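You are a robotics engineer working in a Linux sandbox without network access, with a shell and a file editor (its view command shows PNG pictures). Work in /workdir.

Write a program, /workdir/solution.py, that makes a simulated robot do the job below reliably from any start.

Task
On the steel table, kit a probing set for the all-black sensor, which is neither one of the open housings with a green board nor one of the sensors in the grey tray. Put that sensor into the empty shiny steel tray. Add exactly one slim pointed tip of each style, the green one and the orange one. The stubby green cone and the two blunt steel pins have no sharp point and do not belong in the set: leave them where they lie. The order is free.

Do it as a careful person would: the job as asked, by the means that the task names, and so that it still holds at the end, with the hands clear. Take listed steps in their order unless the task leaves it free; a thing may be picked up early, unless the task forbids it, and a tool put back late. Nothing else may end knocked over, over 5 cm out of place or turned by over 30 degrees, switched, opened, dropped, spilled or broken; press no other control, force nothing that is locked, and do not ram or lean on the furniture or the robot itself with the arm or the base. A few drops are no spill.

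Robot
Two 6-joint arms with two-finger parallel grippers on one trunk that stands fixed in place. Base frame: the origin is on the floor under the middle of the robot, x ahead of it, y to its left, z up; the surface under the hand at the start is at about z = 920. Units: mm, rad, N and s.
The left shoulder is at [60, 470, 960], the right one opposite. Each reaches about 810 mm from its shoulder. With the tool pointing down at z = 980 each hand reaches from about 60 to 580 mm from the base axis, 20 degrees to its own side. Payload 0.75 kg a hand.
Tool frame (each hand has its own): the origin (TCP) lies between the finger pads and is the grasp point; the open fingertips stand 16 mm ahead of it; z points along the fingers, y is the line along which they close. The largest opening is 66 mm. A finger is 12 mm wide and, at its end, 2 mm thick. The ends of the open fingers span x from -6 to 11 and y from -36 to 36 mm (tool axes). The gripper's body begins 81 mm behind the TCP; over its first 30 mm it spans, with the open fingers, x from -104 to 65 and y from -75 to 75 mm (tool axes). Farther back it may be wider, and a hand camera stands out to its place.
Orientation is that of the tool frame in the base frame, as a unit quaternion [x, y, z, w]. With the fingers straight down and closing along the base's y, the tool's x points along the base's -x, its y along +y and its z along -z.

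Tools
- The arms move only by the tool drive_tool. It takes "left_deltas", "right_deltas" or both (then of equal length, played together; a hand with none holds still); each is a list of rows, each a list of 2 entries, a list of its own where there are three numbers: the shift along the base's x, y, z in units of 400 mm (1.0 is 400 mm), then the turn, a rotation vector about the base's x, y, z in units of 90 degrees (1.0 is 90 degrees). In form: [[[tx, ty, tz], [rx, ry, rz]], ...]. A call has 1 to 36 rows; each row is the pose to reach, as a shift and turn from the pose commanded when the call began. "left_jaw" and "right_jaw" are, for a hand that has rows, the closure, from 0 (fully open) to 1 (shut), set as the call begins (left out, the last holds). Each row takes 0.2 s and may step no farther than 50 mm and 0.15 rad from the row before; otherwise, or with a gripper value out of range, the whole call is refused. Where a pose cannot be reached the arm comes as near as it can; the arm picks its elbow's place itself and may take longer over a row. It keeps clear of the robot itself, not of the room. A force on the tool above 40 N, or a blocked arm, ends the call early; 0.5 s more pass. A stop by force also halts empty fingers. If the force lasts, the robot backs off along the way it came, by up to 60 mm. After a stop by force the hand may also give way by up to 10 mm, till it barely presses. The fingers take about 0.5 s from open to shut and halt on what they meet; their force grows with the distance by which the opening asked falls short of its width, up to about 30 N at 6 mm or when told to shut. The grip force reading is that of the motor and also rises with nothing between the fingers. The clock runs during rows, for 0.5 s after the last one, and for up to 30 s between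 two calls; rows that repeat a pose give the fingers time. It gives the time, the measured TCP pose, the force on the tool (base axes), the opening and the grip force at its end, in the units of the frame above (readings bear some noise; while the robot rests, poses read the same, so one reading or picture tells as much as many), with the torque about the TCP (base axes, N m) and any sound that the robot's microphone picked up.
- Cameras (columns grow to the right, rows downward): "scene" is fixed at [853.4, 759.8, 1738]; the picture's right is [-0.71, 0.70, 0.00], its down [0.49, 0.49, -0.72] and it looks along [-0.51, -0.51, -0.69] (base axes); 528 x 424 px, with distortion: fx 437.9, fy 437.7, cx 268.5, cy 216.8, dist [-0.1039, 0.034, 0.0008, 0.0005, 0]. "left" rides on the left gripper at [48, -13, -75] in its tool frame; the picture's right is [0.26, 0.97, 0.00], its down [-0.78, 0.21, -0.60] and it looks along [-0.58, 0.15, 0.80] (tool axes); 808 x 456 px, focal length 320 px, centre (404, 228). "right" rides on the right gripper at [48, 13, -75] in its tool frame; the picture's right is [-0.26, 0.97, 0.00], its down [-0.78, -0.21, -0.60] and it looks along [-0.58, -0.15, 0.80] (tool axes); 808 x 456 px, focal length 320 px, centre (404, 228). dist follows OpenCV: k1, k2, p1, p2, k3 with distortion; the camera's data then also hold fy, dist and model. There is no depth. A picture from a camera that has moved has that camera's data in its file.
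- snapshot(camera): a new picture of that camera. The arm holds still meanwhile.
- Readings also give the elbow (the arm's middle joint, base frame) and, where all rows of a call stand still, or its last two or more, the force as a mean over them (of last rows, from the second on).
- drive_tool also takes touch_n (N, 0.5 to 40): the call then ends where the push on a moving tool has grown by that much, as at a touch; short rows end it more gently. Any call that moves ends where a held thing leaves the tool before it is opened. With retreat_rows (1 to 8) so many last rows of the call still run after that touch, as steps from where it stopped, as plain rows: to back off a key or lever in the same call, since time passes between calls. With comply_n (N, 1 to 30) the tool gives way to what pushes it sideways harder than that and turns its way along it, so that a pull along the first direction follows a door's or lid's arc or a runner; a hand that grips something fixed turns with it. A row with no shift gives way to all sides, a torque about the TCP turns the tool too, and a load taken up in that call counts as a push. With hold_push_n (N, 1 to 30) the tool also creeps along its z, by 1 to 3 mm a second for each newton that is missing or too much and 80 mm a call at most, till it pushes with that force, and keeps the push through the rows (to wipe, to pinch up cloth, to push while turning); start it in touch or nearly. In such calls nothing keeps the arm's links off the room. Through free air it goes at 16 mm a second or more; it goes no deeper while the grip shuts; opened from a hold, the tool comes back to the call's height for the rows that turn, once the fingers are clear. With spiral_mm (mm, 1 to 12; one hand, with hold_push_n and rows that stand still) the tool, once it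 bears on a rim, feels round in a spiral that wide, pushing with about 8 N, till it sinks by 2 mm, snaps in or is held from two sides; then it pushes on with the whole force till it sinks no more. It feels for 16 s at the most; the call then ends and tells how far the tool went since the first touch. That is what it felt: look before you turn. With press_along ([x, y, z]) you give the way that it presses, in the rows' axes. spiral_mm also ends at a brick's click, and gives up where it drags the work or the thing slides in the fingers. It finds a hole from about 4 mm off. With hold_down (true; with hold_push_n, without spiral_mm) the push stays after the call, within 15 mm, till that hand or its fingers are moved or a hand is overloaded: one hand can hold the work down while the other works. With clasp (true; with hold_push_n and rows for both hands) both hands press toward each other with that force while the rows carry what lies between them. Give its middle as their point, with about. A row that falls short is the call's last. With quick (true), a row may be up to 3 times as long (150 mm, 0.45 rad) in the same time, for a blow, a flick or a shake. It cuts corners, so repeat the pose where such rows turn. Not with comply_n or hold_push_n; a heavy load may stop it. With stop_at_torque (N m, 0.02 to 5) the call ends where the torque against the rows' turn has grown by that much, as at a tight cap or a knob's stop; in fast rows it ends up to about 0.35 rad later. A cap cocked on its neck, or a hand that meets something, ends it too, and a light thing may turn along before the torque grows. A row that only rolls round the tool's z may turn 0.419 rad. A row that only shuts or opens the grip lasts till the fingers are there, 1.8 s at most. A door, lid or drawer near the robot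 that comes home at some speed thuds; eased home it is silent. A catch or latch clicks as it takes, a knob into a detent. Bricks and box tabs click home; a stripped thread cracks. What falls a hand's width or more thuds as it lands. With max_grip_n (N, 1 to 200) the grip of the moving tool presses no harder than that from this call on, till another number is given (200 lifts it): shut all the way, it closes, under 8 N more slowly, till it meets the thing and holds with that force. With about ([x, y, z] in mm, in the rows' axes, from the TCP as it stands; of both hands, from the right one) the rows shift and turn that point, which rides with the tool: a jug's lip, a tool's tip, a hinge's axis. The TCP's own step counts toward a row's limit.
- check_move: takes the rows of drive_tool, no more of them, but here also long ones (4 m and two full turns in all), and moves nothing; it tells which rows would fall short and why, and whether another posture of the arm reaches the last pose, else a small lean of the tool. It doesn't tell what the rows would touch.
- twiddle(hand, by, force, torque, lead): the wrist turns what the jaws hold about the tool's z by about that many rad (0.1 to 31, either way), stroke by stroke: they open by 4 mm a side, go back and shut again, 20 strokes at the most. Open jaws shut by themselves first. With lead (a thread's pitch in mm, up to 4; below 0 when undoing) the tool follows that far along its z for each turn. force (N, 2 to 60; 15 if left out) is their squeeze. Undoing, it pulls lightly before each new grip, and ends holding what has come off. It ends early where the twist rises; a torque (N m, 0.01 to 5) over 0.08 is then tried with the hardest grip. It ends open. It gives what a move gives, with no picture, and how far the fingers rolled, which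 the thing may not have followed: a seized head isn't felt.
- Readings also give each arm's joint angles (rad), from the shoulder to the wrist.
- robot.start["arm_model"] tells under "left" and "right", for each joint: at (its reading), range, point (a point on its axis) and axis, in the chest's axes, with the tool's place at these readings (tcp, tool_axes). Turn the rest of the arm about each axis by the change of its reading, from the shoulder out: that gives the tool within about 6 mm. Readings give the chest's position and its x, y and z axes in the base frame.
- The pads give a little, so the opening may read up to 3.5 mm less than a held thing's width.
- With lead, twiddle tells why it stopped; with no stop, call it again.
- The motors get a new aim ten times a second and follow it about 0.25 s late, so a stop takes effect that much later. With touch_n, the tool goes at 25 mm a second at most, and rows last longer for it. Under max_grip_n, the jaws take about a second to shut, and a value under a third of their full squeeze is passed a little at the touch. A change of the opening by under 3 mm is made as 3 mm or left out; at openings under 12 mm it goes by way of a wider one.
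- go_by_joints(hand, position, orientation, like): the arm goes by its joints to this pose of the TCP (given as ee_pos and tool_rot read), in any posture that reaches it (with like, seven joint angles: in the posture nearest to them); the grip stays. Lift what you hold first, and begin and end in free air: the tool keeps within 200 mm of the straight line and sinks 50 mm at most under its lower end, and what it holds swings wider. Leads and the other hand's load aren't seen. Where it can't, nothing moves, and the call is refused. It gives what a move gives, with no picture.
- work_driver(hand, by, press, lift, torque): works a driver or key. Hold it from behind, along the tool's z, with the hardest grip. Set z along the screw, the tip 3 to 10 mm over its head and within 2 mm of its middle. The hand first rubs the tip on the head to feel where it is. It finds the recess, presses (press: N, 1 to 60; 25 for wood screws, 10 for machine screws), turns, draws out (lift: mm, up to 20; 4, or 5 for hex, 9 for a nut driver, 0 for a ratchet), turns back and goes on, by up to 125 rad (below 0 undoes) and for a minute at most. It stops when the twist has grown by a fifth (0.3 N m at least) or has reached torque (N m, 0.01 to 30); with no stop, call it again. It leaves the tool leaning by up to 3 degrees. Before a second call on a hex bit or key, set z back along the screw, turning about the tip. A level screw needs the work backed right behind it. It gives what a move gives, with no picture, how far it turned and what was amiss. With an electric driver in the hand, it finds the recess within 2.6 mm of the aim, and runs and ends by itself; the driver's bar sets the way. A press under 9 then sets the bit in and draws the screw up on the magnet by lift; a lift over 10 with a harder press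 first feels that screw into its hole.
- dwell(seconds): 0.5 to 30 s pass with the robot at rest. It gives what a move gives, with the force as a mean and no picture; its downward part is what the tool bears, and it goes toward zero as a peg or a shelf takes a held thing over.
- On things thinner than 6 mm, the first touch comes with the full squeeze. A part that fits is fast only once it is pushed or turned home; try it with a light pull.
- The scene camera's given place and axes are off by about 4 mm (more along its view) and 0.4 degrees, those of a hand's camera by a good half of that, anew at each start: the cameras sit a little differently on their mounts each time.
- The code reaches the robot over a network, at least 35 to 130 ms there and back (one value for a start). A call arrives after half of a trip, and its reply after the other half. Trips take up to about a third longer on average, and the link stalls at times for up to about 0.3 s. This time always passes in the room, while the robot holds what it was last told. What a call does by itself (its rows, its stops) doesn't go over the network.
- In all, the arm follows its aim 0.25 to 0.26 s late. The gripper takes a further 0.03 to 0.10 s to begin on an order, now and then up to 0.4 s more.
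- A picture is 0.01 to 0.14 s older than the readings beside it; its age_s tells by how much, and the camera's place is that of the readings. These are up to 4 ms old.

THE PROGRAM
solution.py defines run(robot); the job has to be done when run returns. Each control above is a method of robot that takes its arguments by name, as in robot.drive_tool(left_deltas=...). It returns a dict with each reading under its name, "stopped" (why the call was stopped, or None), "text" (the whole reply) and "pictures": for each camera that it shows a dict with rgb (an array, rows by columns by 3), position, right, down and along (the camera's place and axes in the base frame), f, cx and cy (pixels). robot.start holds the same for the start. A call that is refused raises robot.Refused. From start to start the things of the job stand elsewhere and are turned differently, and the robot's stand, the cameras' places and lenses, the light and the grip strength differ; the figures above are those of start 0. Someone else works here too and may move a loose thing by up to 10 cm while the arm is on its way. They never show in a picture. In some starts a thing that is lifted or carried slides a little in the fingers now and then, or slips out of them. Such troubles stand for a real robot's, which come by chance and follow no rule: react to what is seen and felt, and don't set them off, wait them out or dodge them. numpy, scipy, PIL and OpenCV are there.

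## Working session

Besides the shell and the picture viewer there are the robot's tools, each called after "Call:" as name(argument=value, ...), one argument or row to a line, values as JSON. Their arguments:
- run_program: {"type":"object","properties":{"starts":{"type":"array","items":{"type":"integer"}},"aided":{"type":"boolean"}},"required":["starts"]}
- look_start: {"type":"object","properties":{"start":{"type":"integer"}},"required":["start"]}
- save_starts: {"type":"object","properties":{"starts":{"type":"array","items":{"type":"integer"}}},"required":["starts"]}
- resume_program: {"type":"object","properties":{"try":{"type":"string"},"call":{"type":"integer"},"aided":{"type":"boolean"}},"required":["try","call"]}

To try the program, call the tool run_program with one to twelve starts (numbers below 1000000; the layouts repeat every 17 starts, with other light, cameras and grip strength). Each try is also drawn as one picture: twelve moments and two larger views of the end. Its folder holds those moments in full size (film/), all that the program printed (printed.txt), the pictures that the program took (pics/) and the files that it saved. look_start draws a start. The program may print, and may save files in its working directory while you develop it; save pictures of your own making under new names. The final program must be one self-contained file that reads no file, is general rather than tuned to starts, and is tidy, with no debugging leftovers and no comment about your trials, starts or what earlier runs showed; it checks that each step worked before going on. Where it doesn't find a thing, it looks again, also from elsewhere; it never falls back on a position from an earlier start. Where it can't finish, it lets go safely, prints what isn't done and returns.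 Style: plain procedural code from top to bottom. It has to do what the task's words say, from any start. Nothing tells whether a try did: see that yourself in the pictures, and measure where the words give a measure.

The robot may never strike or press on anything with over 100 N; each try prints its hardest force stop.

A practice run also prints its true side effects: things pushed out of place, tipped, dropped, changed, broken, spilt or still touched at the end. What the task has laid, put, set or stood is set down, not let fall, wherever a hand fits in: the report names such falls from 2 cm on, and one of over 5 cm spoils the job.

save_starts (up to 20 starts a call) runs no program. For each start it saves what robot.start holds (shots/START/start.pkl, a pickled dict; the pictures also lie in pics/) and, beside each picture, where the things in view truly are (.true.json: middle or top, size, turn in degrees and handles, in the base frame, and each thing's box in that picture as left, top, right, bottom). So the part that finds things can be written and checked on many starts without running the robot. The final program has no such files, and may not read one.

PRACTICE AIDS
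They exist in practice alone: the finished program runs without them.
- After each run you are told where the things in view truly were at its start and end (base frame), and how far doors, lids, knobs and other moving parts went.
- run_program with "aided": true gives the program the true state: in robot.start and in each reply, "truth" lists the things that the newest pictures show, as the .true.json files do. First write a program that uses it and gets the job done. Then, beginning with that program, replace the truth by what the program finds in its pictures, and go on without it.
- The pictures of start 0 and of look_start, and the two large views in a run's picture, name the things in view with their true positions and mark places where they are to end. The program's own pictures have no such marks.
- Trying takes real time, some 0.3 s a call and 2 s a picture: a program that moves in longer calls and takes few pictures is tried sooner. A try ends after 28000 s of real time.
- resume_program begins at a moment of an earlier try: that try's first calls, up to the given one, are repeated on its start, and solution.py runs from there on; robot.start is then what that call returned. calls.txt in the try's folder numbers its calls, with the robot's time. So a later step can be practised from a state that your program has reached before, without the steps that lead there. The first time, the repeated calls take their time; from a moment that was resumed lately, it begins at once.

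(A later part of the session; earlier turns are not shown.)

```bash
cd /workdir && cat src/e_look.py src/f_task.py src/z_debug.py build.py m.py lib.py
```

```text
# ---------------------------------------------------------------- looking

MIDDLE = np.array([520.0, 0.0, TABLE])      # of the part of the table that the arms can reach
LOOKS = {'tray': (160, 0.3, 0.45), 'sensor': (170, 0.1, 0.36), 'tip': (125, 0.0, 0.33)}


def scene_view(job, picture=None):
    """A view from the scene camera, with the arms masked."""
    hidden = []
    for arm in job['arms'].values():
        pose = tool(arm)
        hidden += [placed(part, pose) for part in swollen(fingers(arm['gap']), 6) + HAND_BODY]
    return make_view(picture or job['robot'].snapshot(camera='scene')['pictures']['scene'], hidden, 0.001, 0.5)


def hand_view(job, arm, hidden):
    """A view from a hand's camera, with the fingers, their load and the hidden parts masked."""
    picture = job['robot'].snapshot(camera=arm['hand'])['pictures'][arm['hand']]
    camera = dict(pos=np.array(picture['position']), rot=np.array([picture['right'], picture['down'], picture['along']]).T)
    camera = carried(camera, arm, tool(arm))
    picture = dict(picture, position=camera['pos'], **dict(zip(('right', 'down', 'along'), camera['rot'].T)))
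    own = swollen(fingers(arm['gap']), 2) + (swollen(parts_of(arm['holds']), 3) if arm['holds'] else [])
    doubts = (0.035, 7) if arm['aligned'] else (0.07, 10)
    return make_view(picture, [placed(part, tool(arm)) for part in own] + hidden, *doubts)


def look_pose(arm, point, height, least_lean, ahead, swing):
    """A pose at this height from which the hand's camera sees a point, `ahead` rad beyond the fingers' way."""
    sight = np.sin(ahead) * level_unit(heading_of(arm['gaze'])) + np.cos(ahead) * UP
    for lean in np.arange(least_lean, 0.95, 0.04):
        rot = attitude(bearing_of(arm, point) + swing, lean)
        eye, ray = rot @ arm['eye'], rot @ sight
        pos = point - eye + ray * (height + eye[2] - point[2]) / ray[2]
        if stretch(arm, pos, rot) < REACH:
            break
    return dict(pos=pos, rot=rot)


def walls_between(tray, eye, point):
    """The walls of the tray that may hide a point from the eye."""
    walls = []
    for axis in (0, 1):
        for side in (-1, 1):
            beyond = side * seen_from(np.array([eye, point]), tray)[:, axis] > TRAY_HALF[axis]
            if beyond[0] != beyond[1]:
                spans = [(-half - 2, half + 2) for half in TRAY_HALF]
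                spans[axis] = side * TRAY_HALF[axis] + np.array([-2, 2])
                walls.append(placed(block(*spans, (0, TRAY_HEIGHT + 3)), tray))
    return walls


def rest_height(things, name, point):
    """The height of a thing's origin when it rests at this point."""
    tray = things['tray']
    inside = name != 'tray' and tray is not None and (np.abs(seen_from(point, tray)[:2]) < TRAY_HALF).all()
    return TABLE + TRAY_FLOOR * inside + TIP_RADIUS * name.endswith('tip')


def levelled(thing, height):
    """A thing set level, with its origin at this height."""
    return dict(thing, pos=np.r_[thing['pos'][:2], height], rot=turn(uprighting(thing['rot'][:, 2])) @ thing['rot'])


def learn_from(arm, thing, height):
    """Correct an arm's tilt and height by a thing that rests level at this height; returns the thing, set right."""
    before = tool(arm)
    arm['twist'] = turn(uprighting(thing['rot'][:, 2])) @ arm['twist']
    thing = carried(thing, before, tool(arm))
    arm['shift'] = arm['shift'] + UP * (height - thing['pos'][2])
    return levelled(thing, height)


def move_tray(things, tray):
    """Note where the tray is now, and with it all that lies in it."""
    old = things['tray']
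    if old is not None:
        if tray['rot'][:, 0] @ old['rot'][:, 0] < 0:
            tray = dict(tray, rot=turn(UP * np.pi) @ tray['rot'])
        for name in kitted(things):
            things[name] = carried(things[name], old, tray)
    things['tray'] = tray


def kitted(things):
    return [name for name in KIT if things['tray'] and things[name] and in_tray(things['tray'], things[name])]


def see_tray(job, arm):
    """Find the tray in the hand's camera: align the arm by it, or note that it has been moved."""
    things = job['things']
    known = things['tray']
    view = hand_view(job, arm, swollen([part for name in kitted(things) for part in parts_of(things[name])], 3))
    matches = track(view, known)
    tray = best_of(view, matches, 0.53, 0.12 if arm['aligned'] else 0.4)
    if tray is None:
        matches += find_trays(view, known['pos'], 130)
        tray = best_of(view, matches, 0.56, 0.3)
    debug_look(job, arm, view, known, tray, matches)  # DEBUG
    if tray is None:
        return False
    tray = learn_from(arm, tray, TABLE)
    swing = wrapped(2 * (heading_of(known['rot'][:, 0]) - heading_of(tray['rot'][:, 0]))) / 2
    hand = tool(arm)['pos']
    shift = known['pos'] - hand - turn(UP * swing) @ (tray['pos'] - hand)
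    if abs(swing) < 0.16 and np.linalg.norm(arm['shift'] + shift) < 35:
        arm['twist'], arm['shift'] = turn(UP * swing) @ arm['twist'], arm['shift'] + shift
    else:
        print('TRAY MOVED', swing, shift)  # DEBUG
        move_tray(things, tray)
    arm['aligned'] = True
    debug_arm(arm)  # DEBUG
    return True


def see_thing(job, arm, name):
    """Find the sensor or a tip near its known place in the hand's camera."""
    things = job['things']
    known = things[name]
    view = hand_view(job, arm, walls_between(things['tray'], placed(arm['eye'], tool(arm)), known['pos']))
    if name == 'sensor':
        matches = track(view, known)
        thing = best_of(view, matches, 0.54, 0.35)
        if thing is None:
            matches += find_sensors(view, known['pos'], 130)
            thing = best_of(view, matches, 0.58, 0.6)
    else:
        matches = find_tips(view, name, known['pos'], 150, known['pos'][2], known)
        thing = best_of(view, matches, 0.76, 0.5)
    debug_look(job, arm, view, known, thing, matches)  # DEBUG
    if thing is not None:
        things[name] = learn_from(arm, thing, rest_height(things, name, thing['pos']))
        debug_arm(arm)  # DEBUG
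    return thing is not None


def look_for(job, arm, name):
    """Look at the tray or a thing with the empty hand, from up to three sides, till it is seen."""
    set_fingers(job['robot'], arm, OPENING)
    height, lean, ahead = LOOKS.get(name, LOOKS['tip'])
    for swing, higher in ((0, 0), (0.7, 35), (-0.7, 35)):
        travel(job, arm, look_pose(arm, job['things'][name]['pos'] + UP * 25 * (name in LOOKS), TABLE + height + higher, lean, ahead, swing))
        if see_tray(job, arm) if name == 'tray' else see_thing(job, arm, name):
            return True
    return False


def find_missing(job, view, centre, radius):
    """Search a wide view for all that has no known place; places that misled before count for less."""
    things = job['things']
    for name in [name for name in things if things[name] is None]:
        if name == 'tray':
            matches, least = find_trays(view, centre, min(radius, 330)), (0.47, 0.5)
        elif name == 'sensor':
            matches, least = find_sensors(view, centre, radius), (0.55, 0.7)
        else:
            matches, least = find_tips(view, name, centre, radius, TABLE + TIP_RADIUS), (0.45, 0.7)
        for match in matches:
            match['credit'] = 0.7 ** sum(np.linalg.norm((match['pos'] - place)[:2]) < 40 for place in job['misled'][name])
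        match = best_of(view, matches, *least)
        debug_look(job, None, view, None, match, matches)  # DEBUG
        if match is not None:
            things[name] = levelled(dict(match, credit=1), rest_height(things, name, match['pos']))


def search(job):
    """Search for all that has no known place: with the scene camera, then across the table with each hand's."""
    robot, things = job['robot'], job['things']
    for arm in job['arms'].values():
        park(robot, arm)
    find_missing(job, scene_view(job), MIDDLE, 520)
    for arm in job['arms'].values():
        inward = -np.sign(arm['shoulder'][1])
        for heading in inward * np.array([0.35, 0.75, 1.1]):
            if None not in things.values():
                break
            set_fingers(robot, arm, OPENING)
            drive(robot, arm, dict(pos=arm['shoulder'] + 330 * level_unit(heading) + UP * 170, rot=attitude(heading)))
            find_missing(job, hand_view(job, arm, []), np.r_[(arm['shoulder'] + 520 * level_unit(heading))[:2], TABLE], 220)
        park(robot, arm)

# ---------------------------------------------------------------- picking and placing

CARRY_LEAN = 0.7


def holding(arm):
    least, most = GRIPS[arm['holds']['name']]['held']
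    return least <= arm['gap'] <= most


def follow(grasp, before, now, slack):
    """The grasp, shifted with its thing; None if the thing is not about where it was."""
    if np.linalg.norm(now['pos'] - before['pos']) < slack and np.linalg.norm(turn_between(before['rot'], now['rot'])) < 0.25:
        return carried(grasp, before, now)
    return None


def close_in(job, arm, name):
    """Bring the open fingers round a thing, looking before each step; returns whether they are there."""
    robot, things, grip = job['robot'], job['things'], GRIPS[name]
    sink = UP * 7 * (name != 'sensor')
    grasp, misses = None, 0
    for _ in range(6):
        grasp = grasp or plan_grasp(arm, things, name)
        if grasp is None:
            return False
        print('  grasp', grasp['pos'].round(), 'lean', np.degrees(np.arccos(-grasp['rot'][2, 2])).round(), 'cost', round(grasp['cost'], 1))  # DEBUG
        thing = things[name]
        start = shifted(grasp, sink - grasp['rot'] @ grip['stand_off'])
        near = np.linalg.norm(grasp['pos'] - tool(arm)['pos']) < 25 and np.linalg.norm(turn_between(tool(arm)['rot'], start['rot'])) < 0.3
        if not (drive(robot, arm, start, 20) if near else travel(job, arm, start)):
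            return False
        set_fingers(robot, arm, grip['opening'])
        if not see_thing(job, arm, name):
            if not look_for(job, arm, name):
                return False
            grasp = None
            continue
        grasp, thing = follow(grasp, thing, things[name], 18), things[name]
        if grasp is None:
            continue
        print('  off', (seen_from(grasp['pos'] + sink, tool(arm)) - grip['stand_off']).round(1))  # DEBUG
        if not drive(robot, arm, shifted(grasp, sink), 15, touching=True):
            return False
        finer = follow(grasp, thing, things[name], 9) if see_thing(job, arm, name) else None
        if finer is None:
            things[name] = thing
        grasp = finer or grasp
        off = seen_from(grasp['pos'] + sink, tool(arm))
        print('  off at grasp', off.round(1), finer is not None)  # DEBUG
        if (finer or misses) and (np.abs(off) < np.add([5, 8, 6], misses)).all():
            return name == 'sensor' or drive(robot, arm, shifted(grasp, -UP * 1.5), 10, touching=True)
        misses += 1
    return False


def pick(job, arm, name):
    """Pinch a thing and lift it; returns whether it is held."""
    robot, things = job['robot'], job['things']
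    if not close_in(job, arm, name):
        return False
    set_fingers(robot, arm, 0)
    pose = tool(arm)
    thing = things[name]
    thing = shifted(thing, -pose['rot'][:, 1] * seen_from(grip_point(thing), pose)[1])
    arm['holds'] = dict(thing, pos=seen_from(thing['pos'], pose), rot=pose['rot'].T @ thing['rot'])
    arm['level'], arm['source'] = pose['rot'], pose
    print('  gripped', name, arm['gap'], seen_from(grip_point(thing), pose).round(1))  # DEBUG
    return holding(arm) and rise(robot, arm, pose['pos'][2] + 45) and holding(arm)


def let_go(job, arm):
    """Open the fingers a little, note where the thing should now lie, and lift the hand off it."""
    robot, things, held, pose = job['robot'], job['things'], arm['holds'], tool(arm)
    name, pos = held['name'], placed(held['pos'], pose)
    things[name] = levelled(dict(name=name, pos=pos, rot=pose['rot'] @ held['rot']), rest_height(things, name, pos))
    set_fingers(robot, arm, RELEASE)
    arm['holds'] = None
    rise(robot, arm, max(pose['pos'][2] + 45, TABLE + 95))


def set_down(job, arm, pose):
    """Lower the held thing till what is under it bears the arm; returns whether that was near the pose."""
    for deeper in (3, 7, 12, 17, 23):
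        goal = shifted(pose, -UP * deeper)
        if not drive(job['robot'], arm, goal, 12, touching=True) or tool(arm)['pos'][2] - goal['pos'][2] > 4:
            break
    print('  set down at', (tool(arm)['pos'] - pose['pos']).round(1), deeper, arm['gap'])  # DEBUG
    return tool(arm)['pos'][2] - pose['pos'][2] < 22


def deliver(job, arm):
    """Carry the held thing over the tray and set it down in it; returns whether it got there."""
    things, name = job['things'], arm['holds']['name']
    for attempt, swing in enumerate((0, 0.5, -0.5, 0, 0.25)):
        height = TABLE + TRAY_HEIGHT + 28 + hang(arm, attitude(0, CARRY_LEAN)) + 10 * attempt
        arrived = travel(job, arm, look_pose(arm, things['tray']['pos'] + UP * 25, max(height, TABLE + 115), CARRY_LEAN, 0.3, swing))
        if not holding(arm):
            return False
        if not arrived or not see_tray(job, arm):
            continue
        tray, place = things['tray'], plan_place(arm, things, name, RELEASE)
        if place is None:
            return False
        print('  place', seen_from(place['pos'], tray).round(), 'lean', np.degrees(np.arccos(-place['rot'][2, 2])).round(), 'cost', round(place['cost'], 1))  # DEBUG
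        arrived = travel(job, arm, shifted(place, UP * (TRAY_HEIGHT + 26)))
        if not holding(arm):
            return False
        if arrived and (see_tray(job, arm) or attempt > 0) and things['tray'] is tray:
            if set_down(job, arm, place):
                return True
    return False


def confirm(job, arm, name):
    """Look for the tray or a thing where it is thought to be; forget that place if it is not there."""
    if look_for(job, arm, name):
        return True
    job['misled'][name].append(job['things'][name]['pos'])
    job['things'][name] = None
    return False


def nearest_arm(job, name):
    """The arm that is nearer to a thing, with the other one parked."""
    arm, other = sorted(job['arms'].values(), key=lambda arm: np.linalg.norm(job['things'][name]['pos'] - arm['shoulder']))
    park(job['robot'], other)
    return arm


def kit(job, name):
    """One attempt at getting a thing into the tray."""
    arm = nearest_arm(job, name)
    if not (arm['aligned'] or confirm(job, arm, 'tray')) or not confirm(job, arm, name) or name in kitted(job['things']):
        return
    if pick(job, arm, name) and not deliver(job, arm) and holding(arm):
        travel(job, arm, shifted(arm['source'], UP * 30))
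        set_down(job, arm, arm['source'])
        arm['aligned'] = False
    if arm['holds']:
        print('  let go', arm['gap'], tool(arm)['pos'].round())  # DEBUG
        let_go(job, arm)
        confirm(job, arm, name)


def run(robot):
    things = dict.fromkeys(('tray',) + KIT)
    arms = {hand: make_arm(robot.start, hand) for hand in ('left', 'right')}
    job = dict(robot=robot, arms=arms, things=things, misled={name: [] for name in things})
    debug_start(job)  # DEBUG
    find_missing(job, scene_view(job, robot.start['pictures']['scene']), MIDDLE, 520)
    tries = dict.fromkeys(KIT, 0)
    while True:
        left = [name for name in KIT if name not in kitted(things) and tries[name] < 5]
        if not left:
            break
        name = min(left, key=lambda name: tries[name] // 3)
        tries[name] += 1
        print('=== kit', name, tries[name])  # DEBUG
        if things['tray'] is None or things[name] is None:
            search(job)
        if things['tray'] is not None and things[name] is not None:
            kit(job, name)
    for arm in arms.values():
        park(robot, arm)
    missing = [name for name in KIT if name not in kitted(things)]
    debug_end(job, tries)  # DEBUG
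    print('Not in the tray: ' + ', '.join(missing) if missing else 'The sensor and both tips lie in the tray.')

# DEBUG HELPERS
DBG = dict(n=0, truth=None, log=[], clock=0, moves=[])
np.set_printoptions(suppress=True, precision=2, linewidth=200)


def debug_start(job):
    DBG['truth'] = job['robot'].start.get('truth')
    import time
    DBG['t0'] = time.process_time()


def debug_reply(arm, reply):
    DBG['clock'] = reply['clock']
    force = np.linalg.norm(reply[arm['hand'] + '_wrist_force'])
    DBG['force'] = max(DBG.get('force', 0), force)
    if 'sound' in reply['text'].lower() or 'thud' in reply['text'].lower():
        print('   SOUND', [l for l in reply['text'].split('\n') if 'sound' in l.lower() or 'thud' in l.lower()])


def debug_arm(arm):
    print('      twist', np.degrees(turn_between(np.eye(3), arm['twist'])).round(1), 'shift', arm['shift'].round(1))


def debug_look(job, arm, view, known, found, matches):
    import pickle
    DBG['n'] += 1
    best = sorted(matches, key=lambda m: -m['score'])[:3]
    name = (known or found or (matches[0] if matches else dict(name='?')))['name']
    text = f"  look {DBG['n']} t={DBG['clock']:.0f} {arm['hand'] if arm else 'wide'} {name}: "
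    if found:
        text += f"{found['pos'].round(1)} yaw {np.degrees(heading_of(found['rot'][:, 0])):.0f} tilt {np.degrees(np.linalg.norm(uprighting(found['rot'][:, 2]))):.1f} score {found['score']:.2f} share {found['share']:.2f}"
        if known:
            text += f" moved {(found['pos'] - known['pos']).round(1)}"
    else:
        text += 'NONE ' + ' '.join(f"{m['score']:.2f}/{m['share']:.2f}/{m.get('darker', 0):.2f}" for m in best)
    print(text)
    image = np.ascontiguousarray((view['rgb'][..., ::-1] * (0.6 + 0.4 * view['clear'][..., None])).astype(np.uint8))
    for thing, colour in ((known, (255, 200, 0)), (found or (best[0] if best else None), (0, 255, 0) if found else (0, 0, 255))):
        if thing:
            for u in project(view, edges_of(view, thing)[0]):
                cv2.circle(image, tuple(np.round(u).astype(int)), 1, colour, -1)
    cv2.putText(image, f"{DBG['n']} {name}", (8, 22), 0, 0.7, (0, 255, 255), 2)
    cv2.imwrite(f"look{DBG['n']:02d}.jpg", image)
    keep = {k: view[k] for k in ('pos', 'axes', 'focal', 'centre', 'dist', 'tilt_doubt', 'height_doubt')}
    DBG['log'].append(dict(n=DBG['n'], view=keep, png=cv2.imencode('.png', view['rgb'])[1], clear=np.packbits(view['clear'] > 0), known=known, found=found,
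                           tool=arm and tool(arm), holds=arm and arm['holds'], gap=arm and arm['gap'], things=dict(job['things'])))
    pickle.dump(DBG['log'][-1], open(f"look{DBG['n']:02d}.pkl", 'wb'))


def debug_end(job, tries):
    import time, pickle
    pickle.dump(DBG['moves'], open('moves.pkl', 'wb'))
    tray = job['things']['tray']
    print('END', list(tries.values()), 'looks', DBG['n'], 'clock', DBG['clock'], 'force', round(DBG.get('force', 0)), 'cpu', round(time.process_time() - DBG['t0']),
          [seen_from(job['things'][n]['pos'], tray)[:2].round().tolist() for n in KIT if tray and job['things'][n]])
import glob,sys
final='final' in sys.argv
out=[]
for f in sorted(glob.glob('/workdir/src/*.py')):
    if final and 'z_debug' in f: continue
    t=open(f).read()
    if final: t=''.join(l for l in t.splitlines(True) if '# DEBUG' not in l)
    out.append(t.strip('\n'))
open('/workdir/solution.py','w').write('\n\n\n'.join(out)+'\n')
import sys,cv2,numpy as np,glob
run=sys.argv[1];ns=[int(a) for a in sys.argv[2:]]
ims=[]
for n in ns:
    im=cv2.imread(f'runs/{run}/look{n:02d}.jpg');o=np.zeros((456,808,3),np.uint8);o[:im.shape[0],:im.shape[1]]=im
    ims.append(o)
c=2 if len(ims)<=4 else 3
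while len(ims)%c: ims.append(ims[0]*0)
g=np.vstack([np.hstack(ims[i:i+c]) for i in range(0,len(ims),c)])
if c==3: g=cv2.resize(g,None,fx=.8,fy=.8,interpolation=cv2.INTER_AREA)
cv2.imwrite('z.png',g)
import pickle,json,time,glob,os,sys
for _f in ('a_head','b_see'): exec(compile(open(f'/workdir/src/{_f}.py').read(),_f,'exec'))
np.set_printoptions(suppress=True,precision=2,linewidth=190)
def tool_of(c,h):
    sg=1 if h=='left' else -1
    Rt=np.array([[0.2575*sg,0.966,0.0],[-0.775,0.2065*sg,-0.597],[-0.577,0.154*sg,0.802]])
    T=Rotation.from_matrix(np.array([c['right'],c['down'],c['along']]).T@Rt).as_matrix()
    return dict(pos=np.array(c['position'])-T@np.array([47.7,-12.7*sg,-75]),rot=T)
def loadpic(p):
    c=json.load(open(p[:-4]+'.json'));c['rgb']=cv2.imread(p)[...,::-1].copy();return c
def handview(c,h,gap=66):
    t=tool_of(c,h);v=make_view(c,[placed(p,t) for p in swollen(fingers(gap),2)],.07,8);v['tool']=t;return v
def draw(v,things,scale=1):
    im=np.ascontiguousarray(cv2.resize(v['rgb'][...,::-1],None,fx=scale,fy=scale,interpolation=cv2.INTER_CUBIC))
    for t in things:
        p,n,_=edges_of(v,t)
        for u in (project(v,p)+.5)*scale-.5: cv2.circle(im,tuple(np.round(u).astype(int)),0 if scale==1 else 1,(255,0,255),-1)
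    return im
def grid(ims,n):
    ims=list(ims)
    while len(ims)%n: ims.append(ims[0]*0)
    return np.vstack([np.hstack(ims[i:i+n]) for i in range(0,len(ims),n)])
def yaw(t): return round(np.degrees(heading_of(t['rot'][:,0])),1)
def loadlook(run,n,remask=True):
    d=pickle.load(open(f'/workdir/runs/{run}/look{n:02d}.pkl','rb'))
    k=d['view'];rgb=cv2.imdecode(d['png'],1)
    pic=dict(rgb=rgb,position=k['pos'],right=k['axes'][0],down=k['axes'][1],along=k['axes'][2],f=k['focal'][0],fy=k['focal'][1],cx=k['centre'][0]+.5,cy=k['centre'][1]+.5,dist=k['dist'])
    hidden=[]
    if d['tool']:
        hidden=[placed(p,d['tool']) for p in swollen(fingers(d['gap']),2)+(swollen(parts_of(d['holds']),3) if d['holds'] else [])]
    v=make_view(pic,hidden,k['tilt_doubt'],k['height_doubt'])
    if not remask: v['clear']=np.unpackbits(d['clear'])[:rgb.shape[0]*rgb.shape[1]].reshape(rgb.shape[:2]).astype(np.float32)
    return v,d
```

```bash
cd /workdir && grep -v '   move' runs/010_start5/printed.txt | head -90; python m.py 010_start5 74 75 5 6
```

```text
  look 1 t=0 wide tray: [416.6 110.1 919.9] yaw 112 tilt 0.0 score 0.59 share 1.00
  look 2 t=0 wide sensor: [671.4 276.7 920. ] yaw 78 tilt 0.0 score 0.74 share 1.00
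  look 3 t=0 wide green tip: [462.  -82.2 928. ] yaw 92 tilt 0.0 score 0.80 share 1.00
  look 4 t=0 wide orange tip: [562.1 -82.1 928. ] yaw 95 tilt 0.0 score 0.62 share 1.00
=== kit sensor 1
  look 5 t=12 left tray: [412.  116.9 917. ] yaw 113 tilt 1.6 score 0.69 share 0.66 moved [-4.6  6.7 -3. ]
      twist [-0.5 -1.5 -1.2] shift [ 1.6 -3.6  0.3]
  look 6 t=16 left sensor: [681.4 270.3 920.3] yaw 79 tilt 0.6 score 0.63 share 1.00 moved [10.1 -6.4  0.3]
      twist [-0.3 -0.9 -1.2] shift [ 1.6 -3.6  1.3]
  grasp [677. 272. 991.] lean 38.0 cost 0.1
  look 7 t=20 left sensor: NONE 0.51/0.84/0.95 0.51/0.84/0.95 0.51/0.84/0.95
  look 8 t=25 left sensor: [680.1 270.5 919.2] yaw 79 tilt 0.5 score 0.62 share 1.00 moved [ 0.5 -0.2 -0.8]
      twist [-0.4 -0.4 -1.2] shift [ 1.6 -3.6  2.9]
  grasp [676. 271. 991.] lean 38.0 cost 0.1
  look 9 t=30 left sensor: NONE 0.52/0.83/0.94 0.52/0.83/0.94 0.52/0.83/0.94
  look 10 t=35 left sensor: [679.  270.2 920. ] yaw 79 tilt 0.5 score 0.61 share 1.00 moved [ 0.3 -0.  -0. ]
      twist [-0.2  0.1 -1.2] shift [ 1.6 -3.6  3.8]
  grasp [675. 272. 991.] lean 38.0 cost 0.1
  look 11 t=39 left sensor: NONE 0.51/0.90/0.94 0.51/0.90/0.94 0.51/0.90/0.94
  look 12 t=44 left sensor: [677.4 270.6 920.2] yaw 78 tilt 0.5 score 0.62 share 1.00 moved [-0.1 -0.2  0.2]
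      twist [ 0.2  0.3 -1.2] shift [ 1.6 -3.6  4.2]
  grasp [674. 273. 991.] lean 38.0 cost 0.1
  look 13 t=49 left sensor: NONE 0.50/0.90/0.94 0.50/0.90/0.94 0.50/0.90/0.94
  look 14 t=54 left sensor: [676.7 271.8 920.3] yaw 79 tilt 0.2 score 0.61 share 1.00 moved [-0.   0.1  0.3]
      twist [ 0.2  0.5 -1.2] shift [ 1.6 -3.6  4.2]
  grasp [674. 273. 991.] lean 38.0 cost 0.1
  look 15 t=58 left sensor: NONE 0.51/0.87/0.92 0.51/0.86/0.92 0.51/0.86/0.92
  look 16 t=63 left sensor: [676.1 271.8 919.9] yaw 78 tilt 0.0 score 0.61 share 1.00 moved [-0.2 -0.1 -0.1]
      twist [ 0.2  0.4 -1.2] shift [ 1.6 -3.6  4.2]
  grasp [674. 273. 991.] lean 38.0 cost 0.1
  look 17 t=67 left sensor: NONE 0.51/0.88/0.95 0.51/0.88/0.95 0.51/0.88/0.95
  look 18 t=72 left sensor: [676.3 271.9 919.7] yaw 78 tilt 0.1 score 0.62 share 1.00 moved [ 0.1  0.  -0.3]
      twist [ 0.3  0.5 -1.2] shift [ 1.6 -3.6  4.6]
=== kit sensor 2
  look 19 t=74 left sensor: [676.2 272.1 920.5] yaw 78 tilt 0.1 score 0.61 share 1.00 moved [-0.   0.1  0.5]
      twist [ 0.3  0.6 -1.2] shift [ 1.6 -3.6  4.3]
  grasp [674. 273. 991.] lean 38.0 cost 0.1
  look 20 t=78 left sensor: NONE 0.52/0.95/0.94 0.52/0.95/0.94 0.52/0.95/0.94
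  look 21 t=83 left sensor: [676.  271.9 919.4] yaw 78 tilt 0.1 score 0.61 share 1.00 moved [ 0.1 -0.3 -0.6]
      twist [ 0.3  0.5 -1.2] shift [ 1.6 -3.6  4.7]
  grasp [674. 273. 991.] lean 38.0 cost 0.1
  look 22 t=88 left sensor: NONE 0.51/0.86/0.94 0.51/0.86/0.94 0.51/0.86/0.94
  look 23 t=92 left sensor: [676.2 272.2 920.1] yaw 78 tilt 0.0 score 0.61 share 1.00 moved [-0.1  0.1  0.1]
      twist [ 0.4  0.5 -1.2] shift [ 1.6 -3.6  4.6]
  grasp [674. 273. 991.] lean 38.0 cost 0.1
  look 24 t=97 left sensor: NONE 0.51/0.94/0.95 0.51/0.94/0.95 0.51/0.94/0.95
  look 25 t=102 left sensor: [676.3 272.4 920.2] yaw 78 tilt 0.1 score 0.61 share 1.00 moved [0.1 0.1 0.2]
      twist [ 0.4  0.6 -1.2] shift [ 1.6 -3.6  4.7]
  grasp [674. 273. 991.] lean 38.0 cost 0.1
  look 26 t=106 left sensor: NONE 0.50/0.91/0.94 0.50/0.91/0.94 0.50/0.91/0.94
  look 27 t=111 left sensor: [675.8 272.5 920.2] yaw 78 tilt 0.1 score 0.61 share 1.00 moved [-0.2  0.   0.2]
      twist [ 0.3  0.6 -1.2] shift [ 1.6 -3.6  4.5]
  grasp [673. 273. 991.] lean 38.0 cost 0.1
  look 28 t=116 left sensor: NONE 0.51/0.94/0.95 0.51/0.94/0.95 0.51/0.94/0.95
  look 29 t=120 left sensor: [676.1 272.2 919.6] yaw 78 tilt 0.1 score 0.61 share 1.00 moved [ 0.3 -0.1 -0.4]
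      twist [ 0.4  0.5 -1.2] shift [ 1.6 -3.6  4.7]
  grasp [674. 273. 991.] lean 38.0 cost 0.1
  look 30 t=125 left sensor: NONE 0.50/0.90/0.93 0.50/0.90/0.93 0.50/0.90/0.93
  look 31 t=130 left sensor: [676.1 272.4 920.7] yaw 78 tilt 0.1 score 0.60 share 1.00 moved [-0.2  0.   0.7]
      twist [ 0.3  0.5 -1.2] shift [ 1.6 -3.6  4.1]
=== kit sensor 3
  look 32 t=131 left sensor: [676.1 271.9 919.8] yaw 78 tilt 0.0 score 0.60 share 1.00 moved [ 0.1 -0.2 -0.2]
      twist [ 0.3  0.5 -1.2] shift [ 1.6 -3.6  4.4]
  grasp [674. 273. 991.] lean 38.0 cost 0.1
  look 33 t=136 left sensor: NONE 0.52/0.84/0.92 0.52/0.84/0.92 0.52/0.84/0.92
  look 34 t=141 left sensor: [676.  272.  919.8] yaw 78 tilt 0.1 score 0.62 share 1.00 moved [-0.   0.1 -0.2]
      twist [ 0.3  0.5 -1.2] shift [ 1.6 -3.6  4.6]
  grasp [674. 273. 991.] lean 38.0 cost 0.1
  look 35 t=145 left sensor: NONE 0.54/0.99/0.94 0.54/0.99/0.94 0.54/0.99/0.94
  look 36 t=150 left sensor: [675.7 272.2 920.1] yaw 78 tilt 0.1 score 0.61 share 1.00 moved [-0.2  0.   0.1]
      twist [ 0.3  0.5 -1.2] shift [ 1.6 -3.6  4.3]
  grasp [674. 273. 991.] lean 38.0 cost 0.1
  look 37 t=154 left sensor: NONE 0.51/0.92/0.95 0.51/0.92/0.95 0.51/0.92/0.95
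  look 38 t=159 left sensor: [676.1 272.4 919.9] yaw 78 tilt 0.0 score 0.61 share 1.00 moved [ 0.1  0.2 -0.1]
      twist [ 0.3  0.5 -1.2] shift [ 1.6 -3.6  4.5]
  grasp [674. 273. 991.] lean 38.0 cost 0.1
  look 39 t=164 left sensor: NONE 0.51/0.90/0.96 0.51/0.90/0.96 0.51/0.90/0.96
  look 40 t=168 left sensor: [676.2 272.5 920.2] yaw 78 tilt 0.0 score 0.61 share 1.00 moved [0.2 0.1 0.2]
      twist [ 0.3  0.5 -1.2] shift [ 1.6 -3.6  4.4]
  grasp [674. 273. 991.] lean 38.0 cost 0.1
  look 41 t=173 left sensor: NONE 0.53/0.96/0.94 0.53/0.96/0.94 0.53/0.96/0.94
  look 42 t=178 left sensor: [676.1 272.1 919.9] yaw 78 tilt 0.0 score 0.60 share 1.00 moved [ 0.  -0.4 -0.1]
      twist [ 0.3  0.5 -1.2] shift [ 1.6 -3.6  4.5]
  grasp [674. 273. 991.] lean 38.0 cost 0.1
  look 43 t=182 left sensor: NONE 0.51/0.94/0.94 0.51/0.94/0.94 0.51/0.94/0.94
  look 44 t=187 left sensor: [676.3 272.2 920.1] yaw 78 tilt 0.1 score 0.61 share 1.00 moved [0.2 0.1 0.1]
      twist [ 0.3  0.6 -1.2] shift [ 1.6 -3.6  4.7]
=== kit green tip 1
  look 45 t=196 right tray: [404.1 130.9 925.5] yaw 114 tilt 2.0 score 0.63 share 0.66 moved [-12.5  20.8   5.5]
      twist [-1.9  0.7 -2.4] shift [  9.4 -12.7  -0.9]
```

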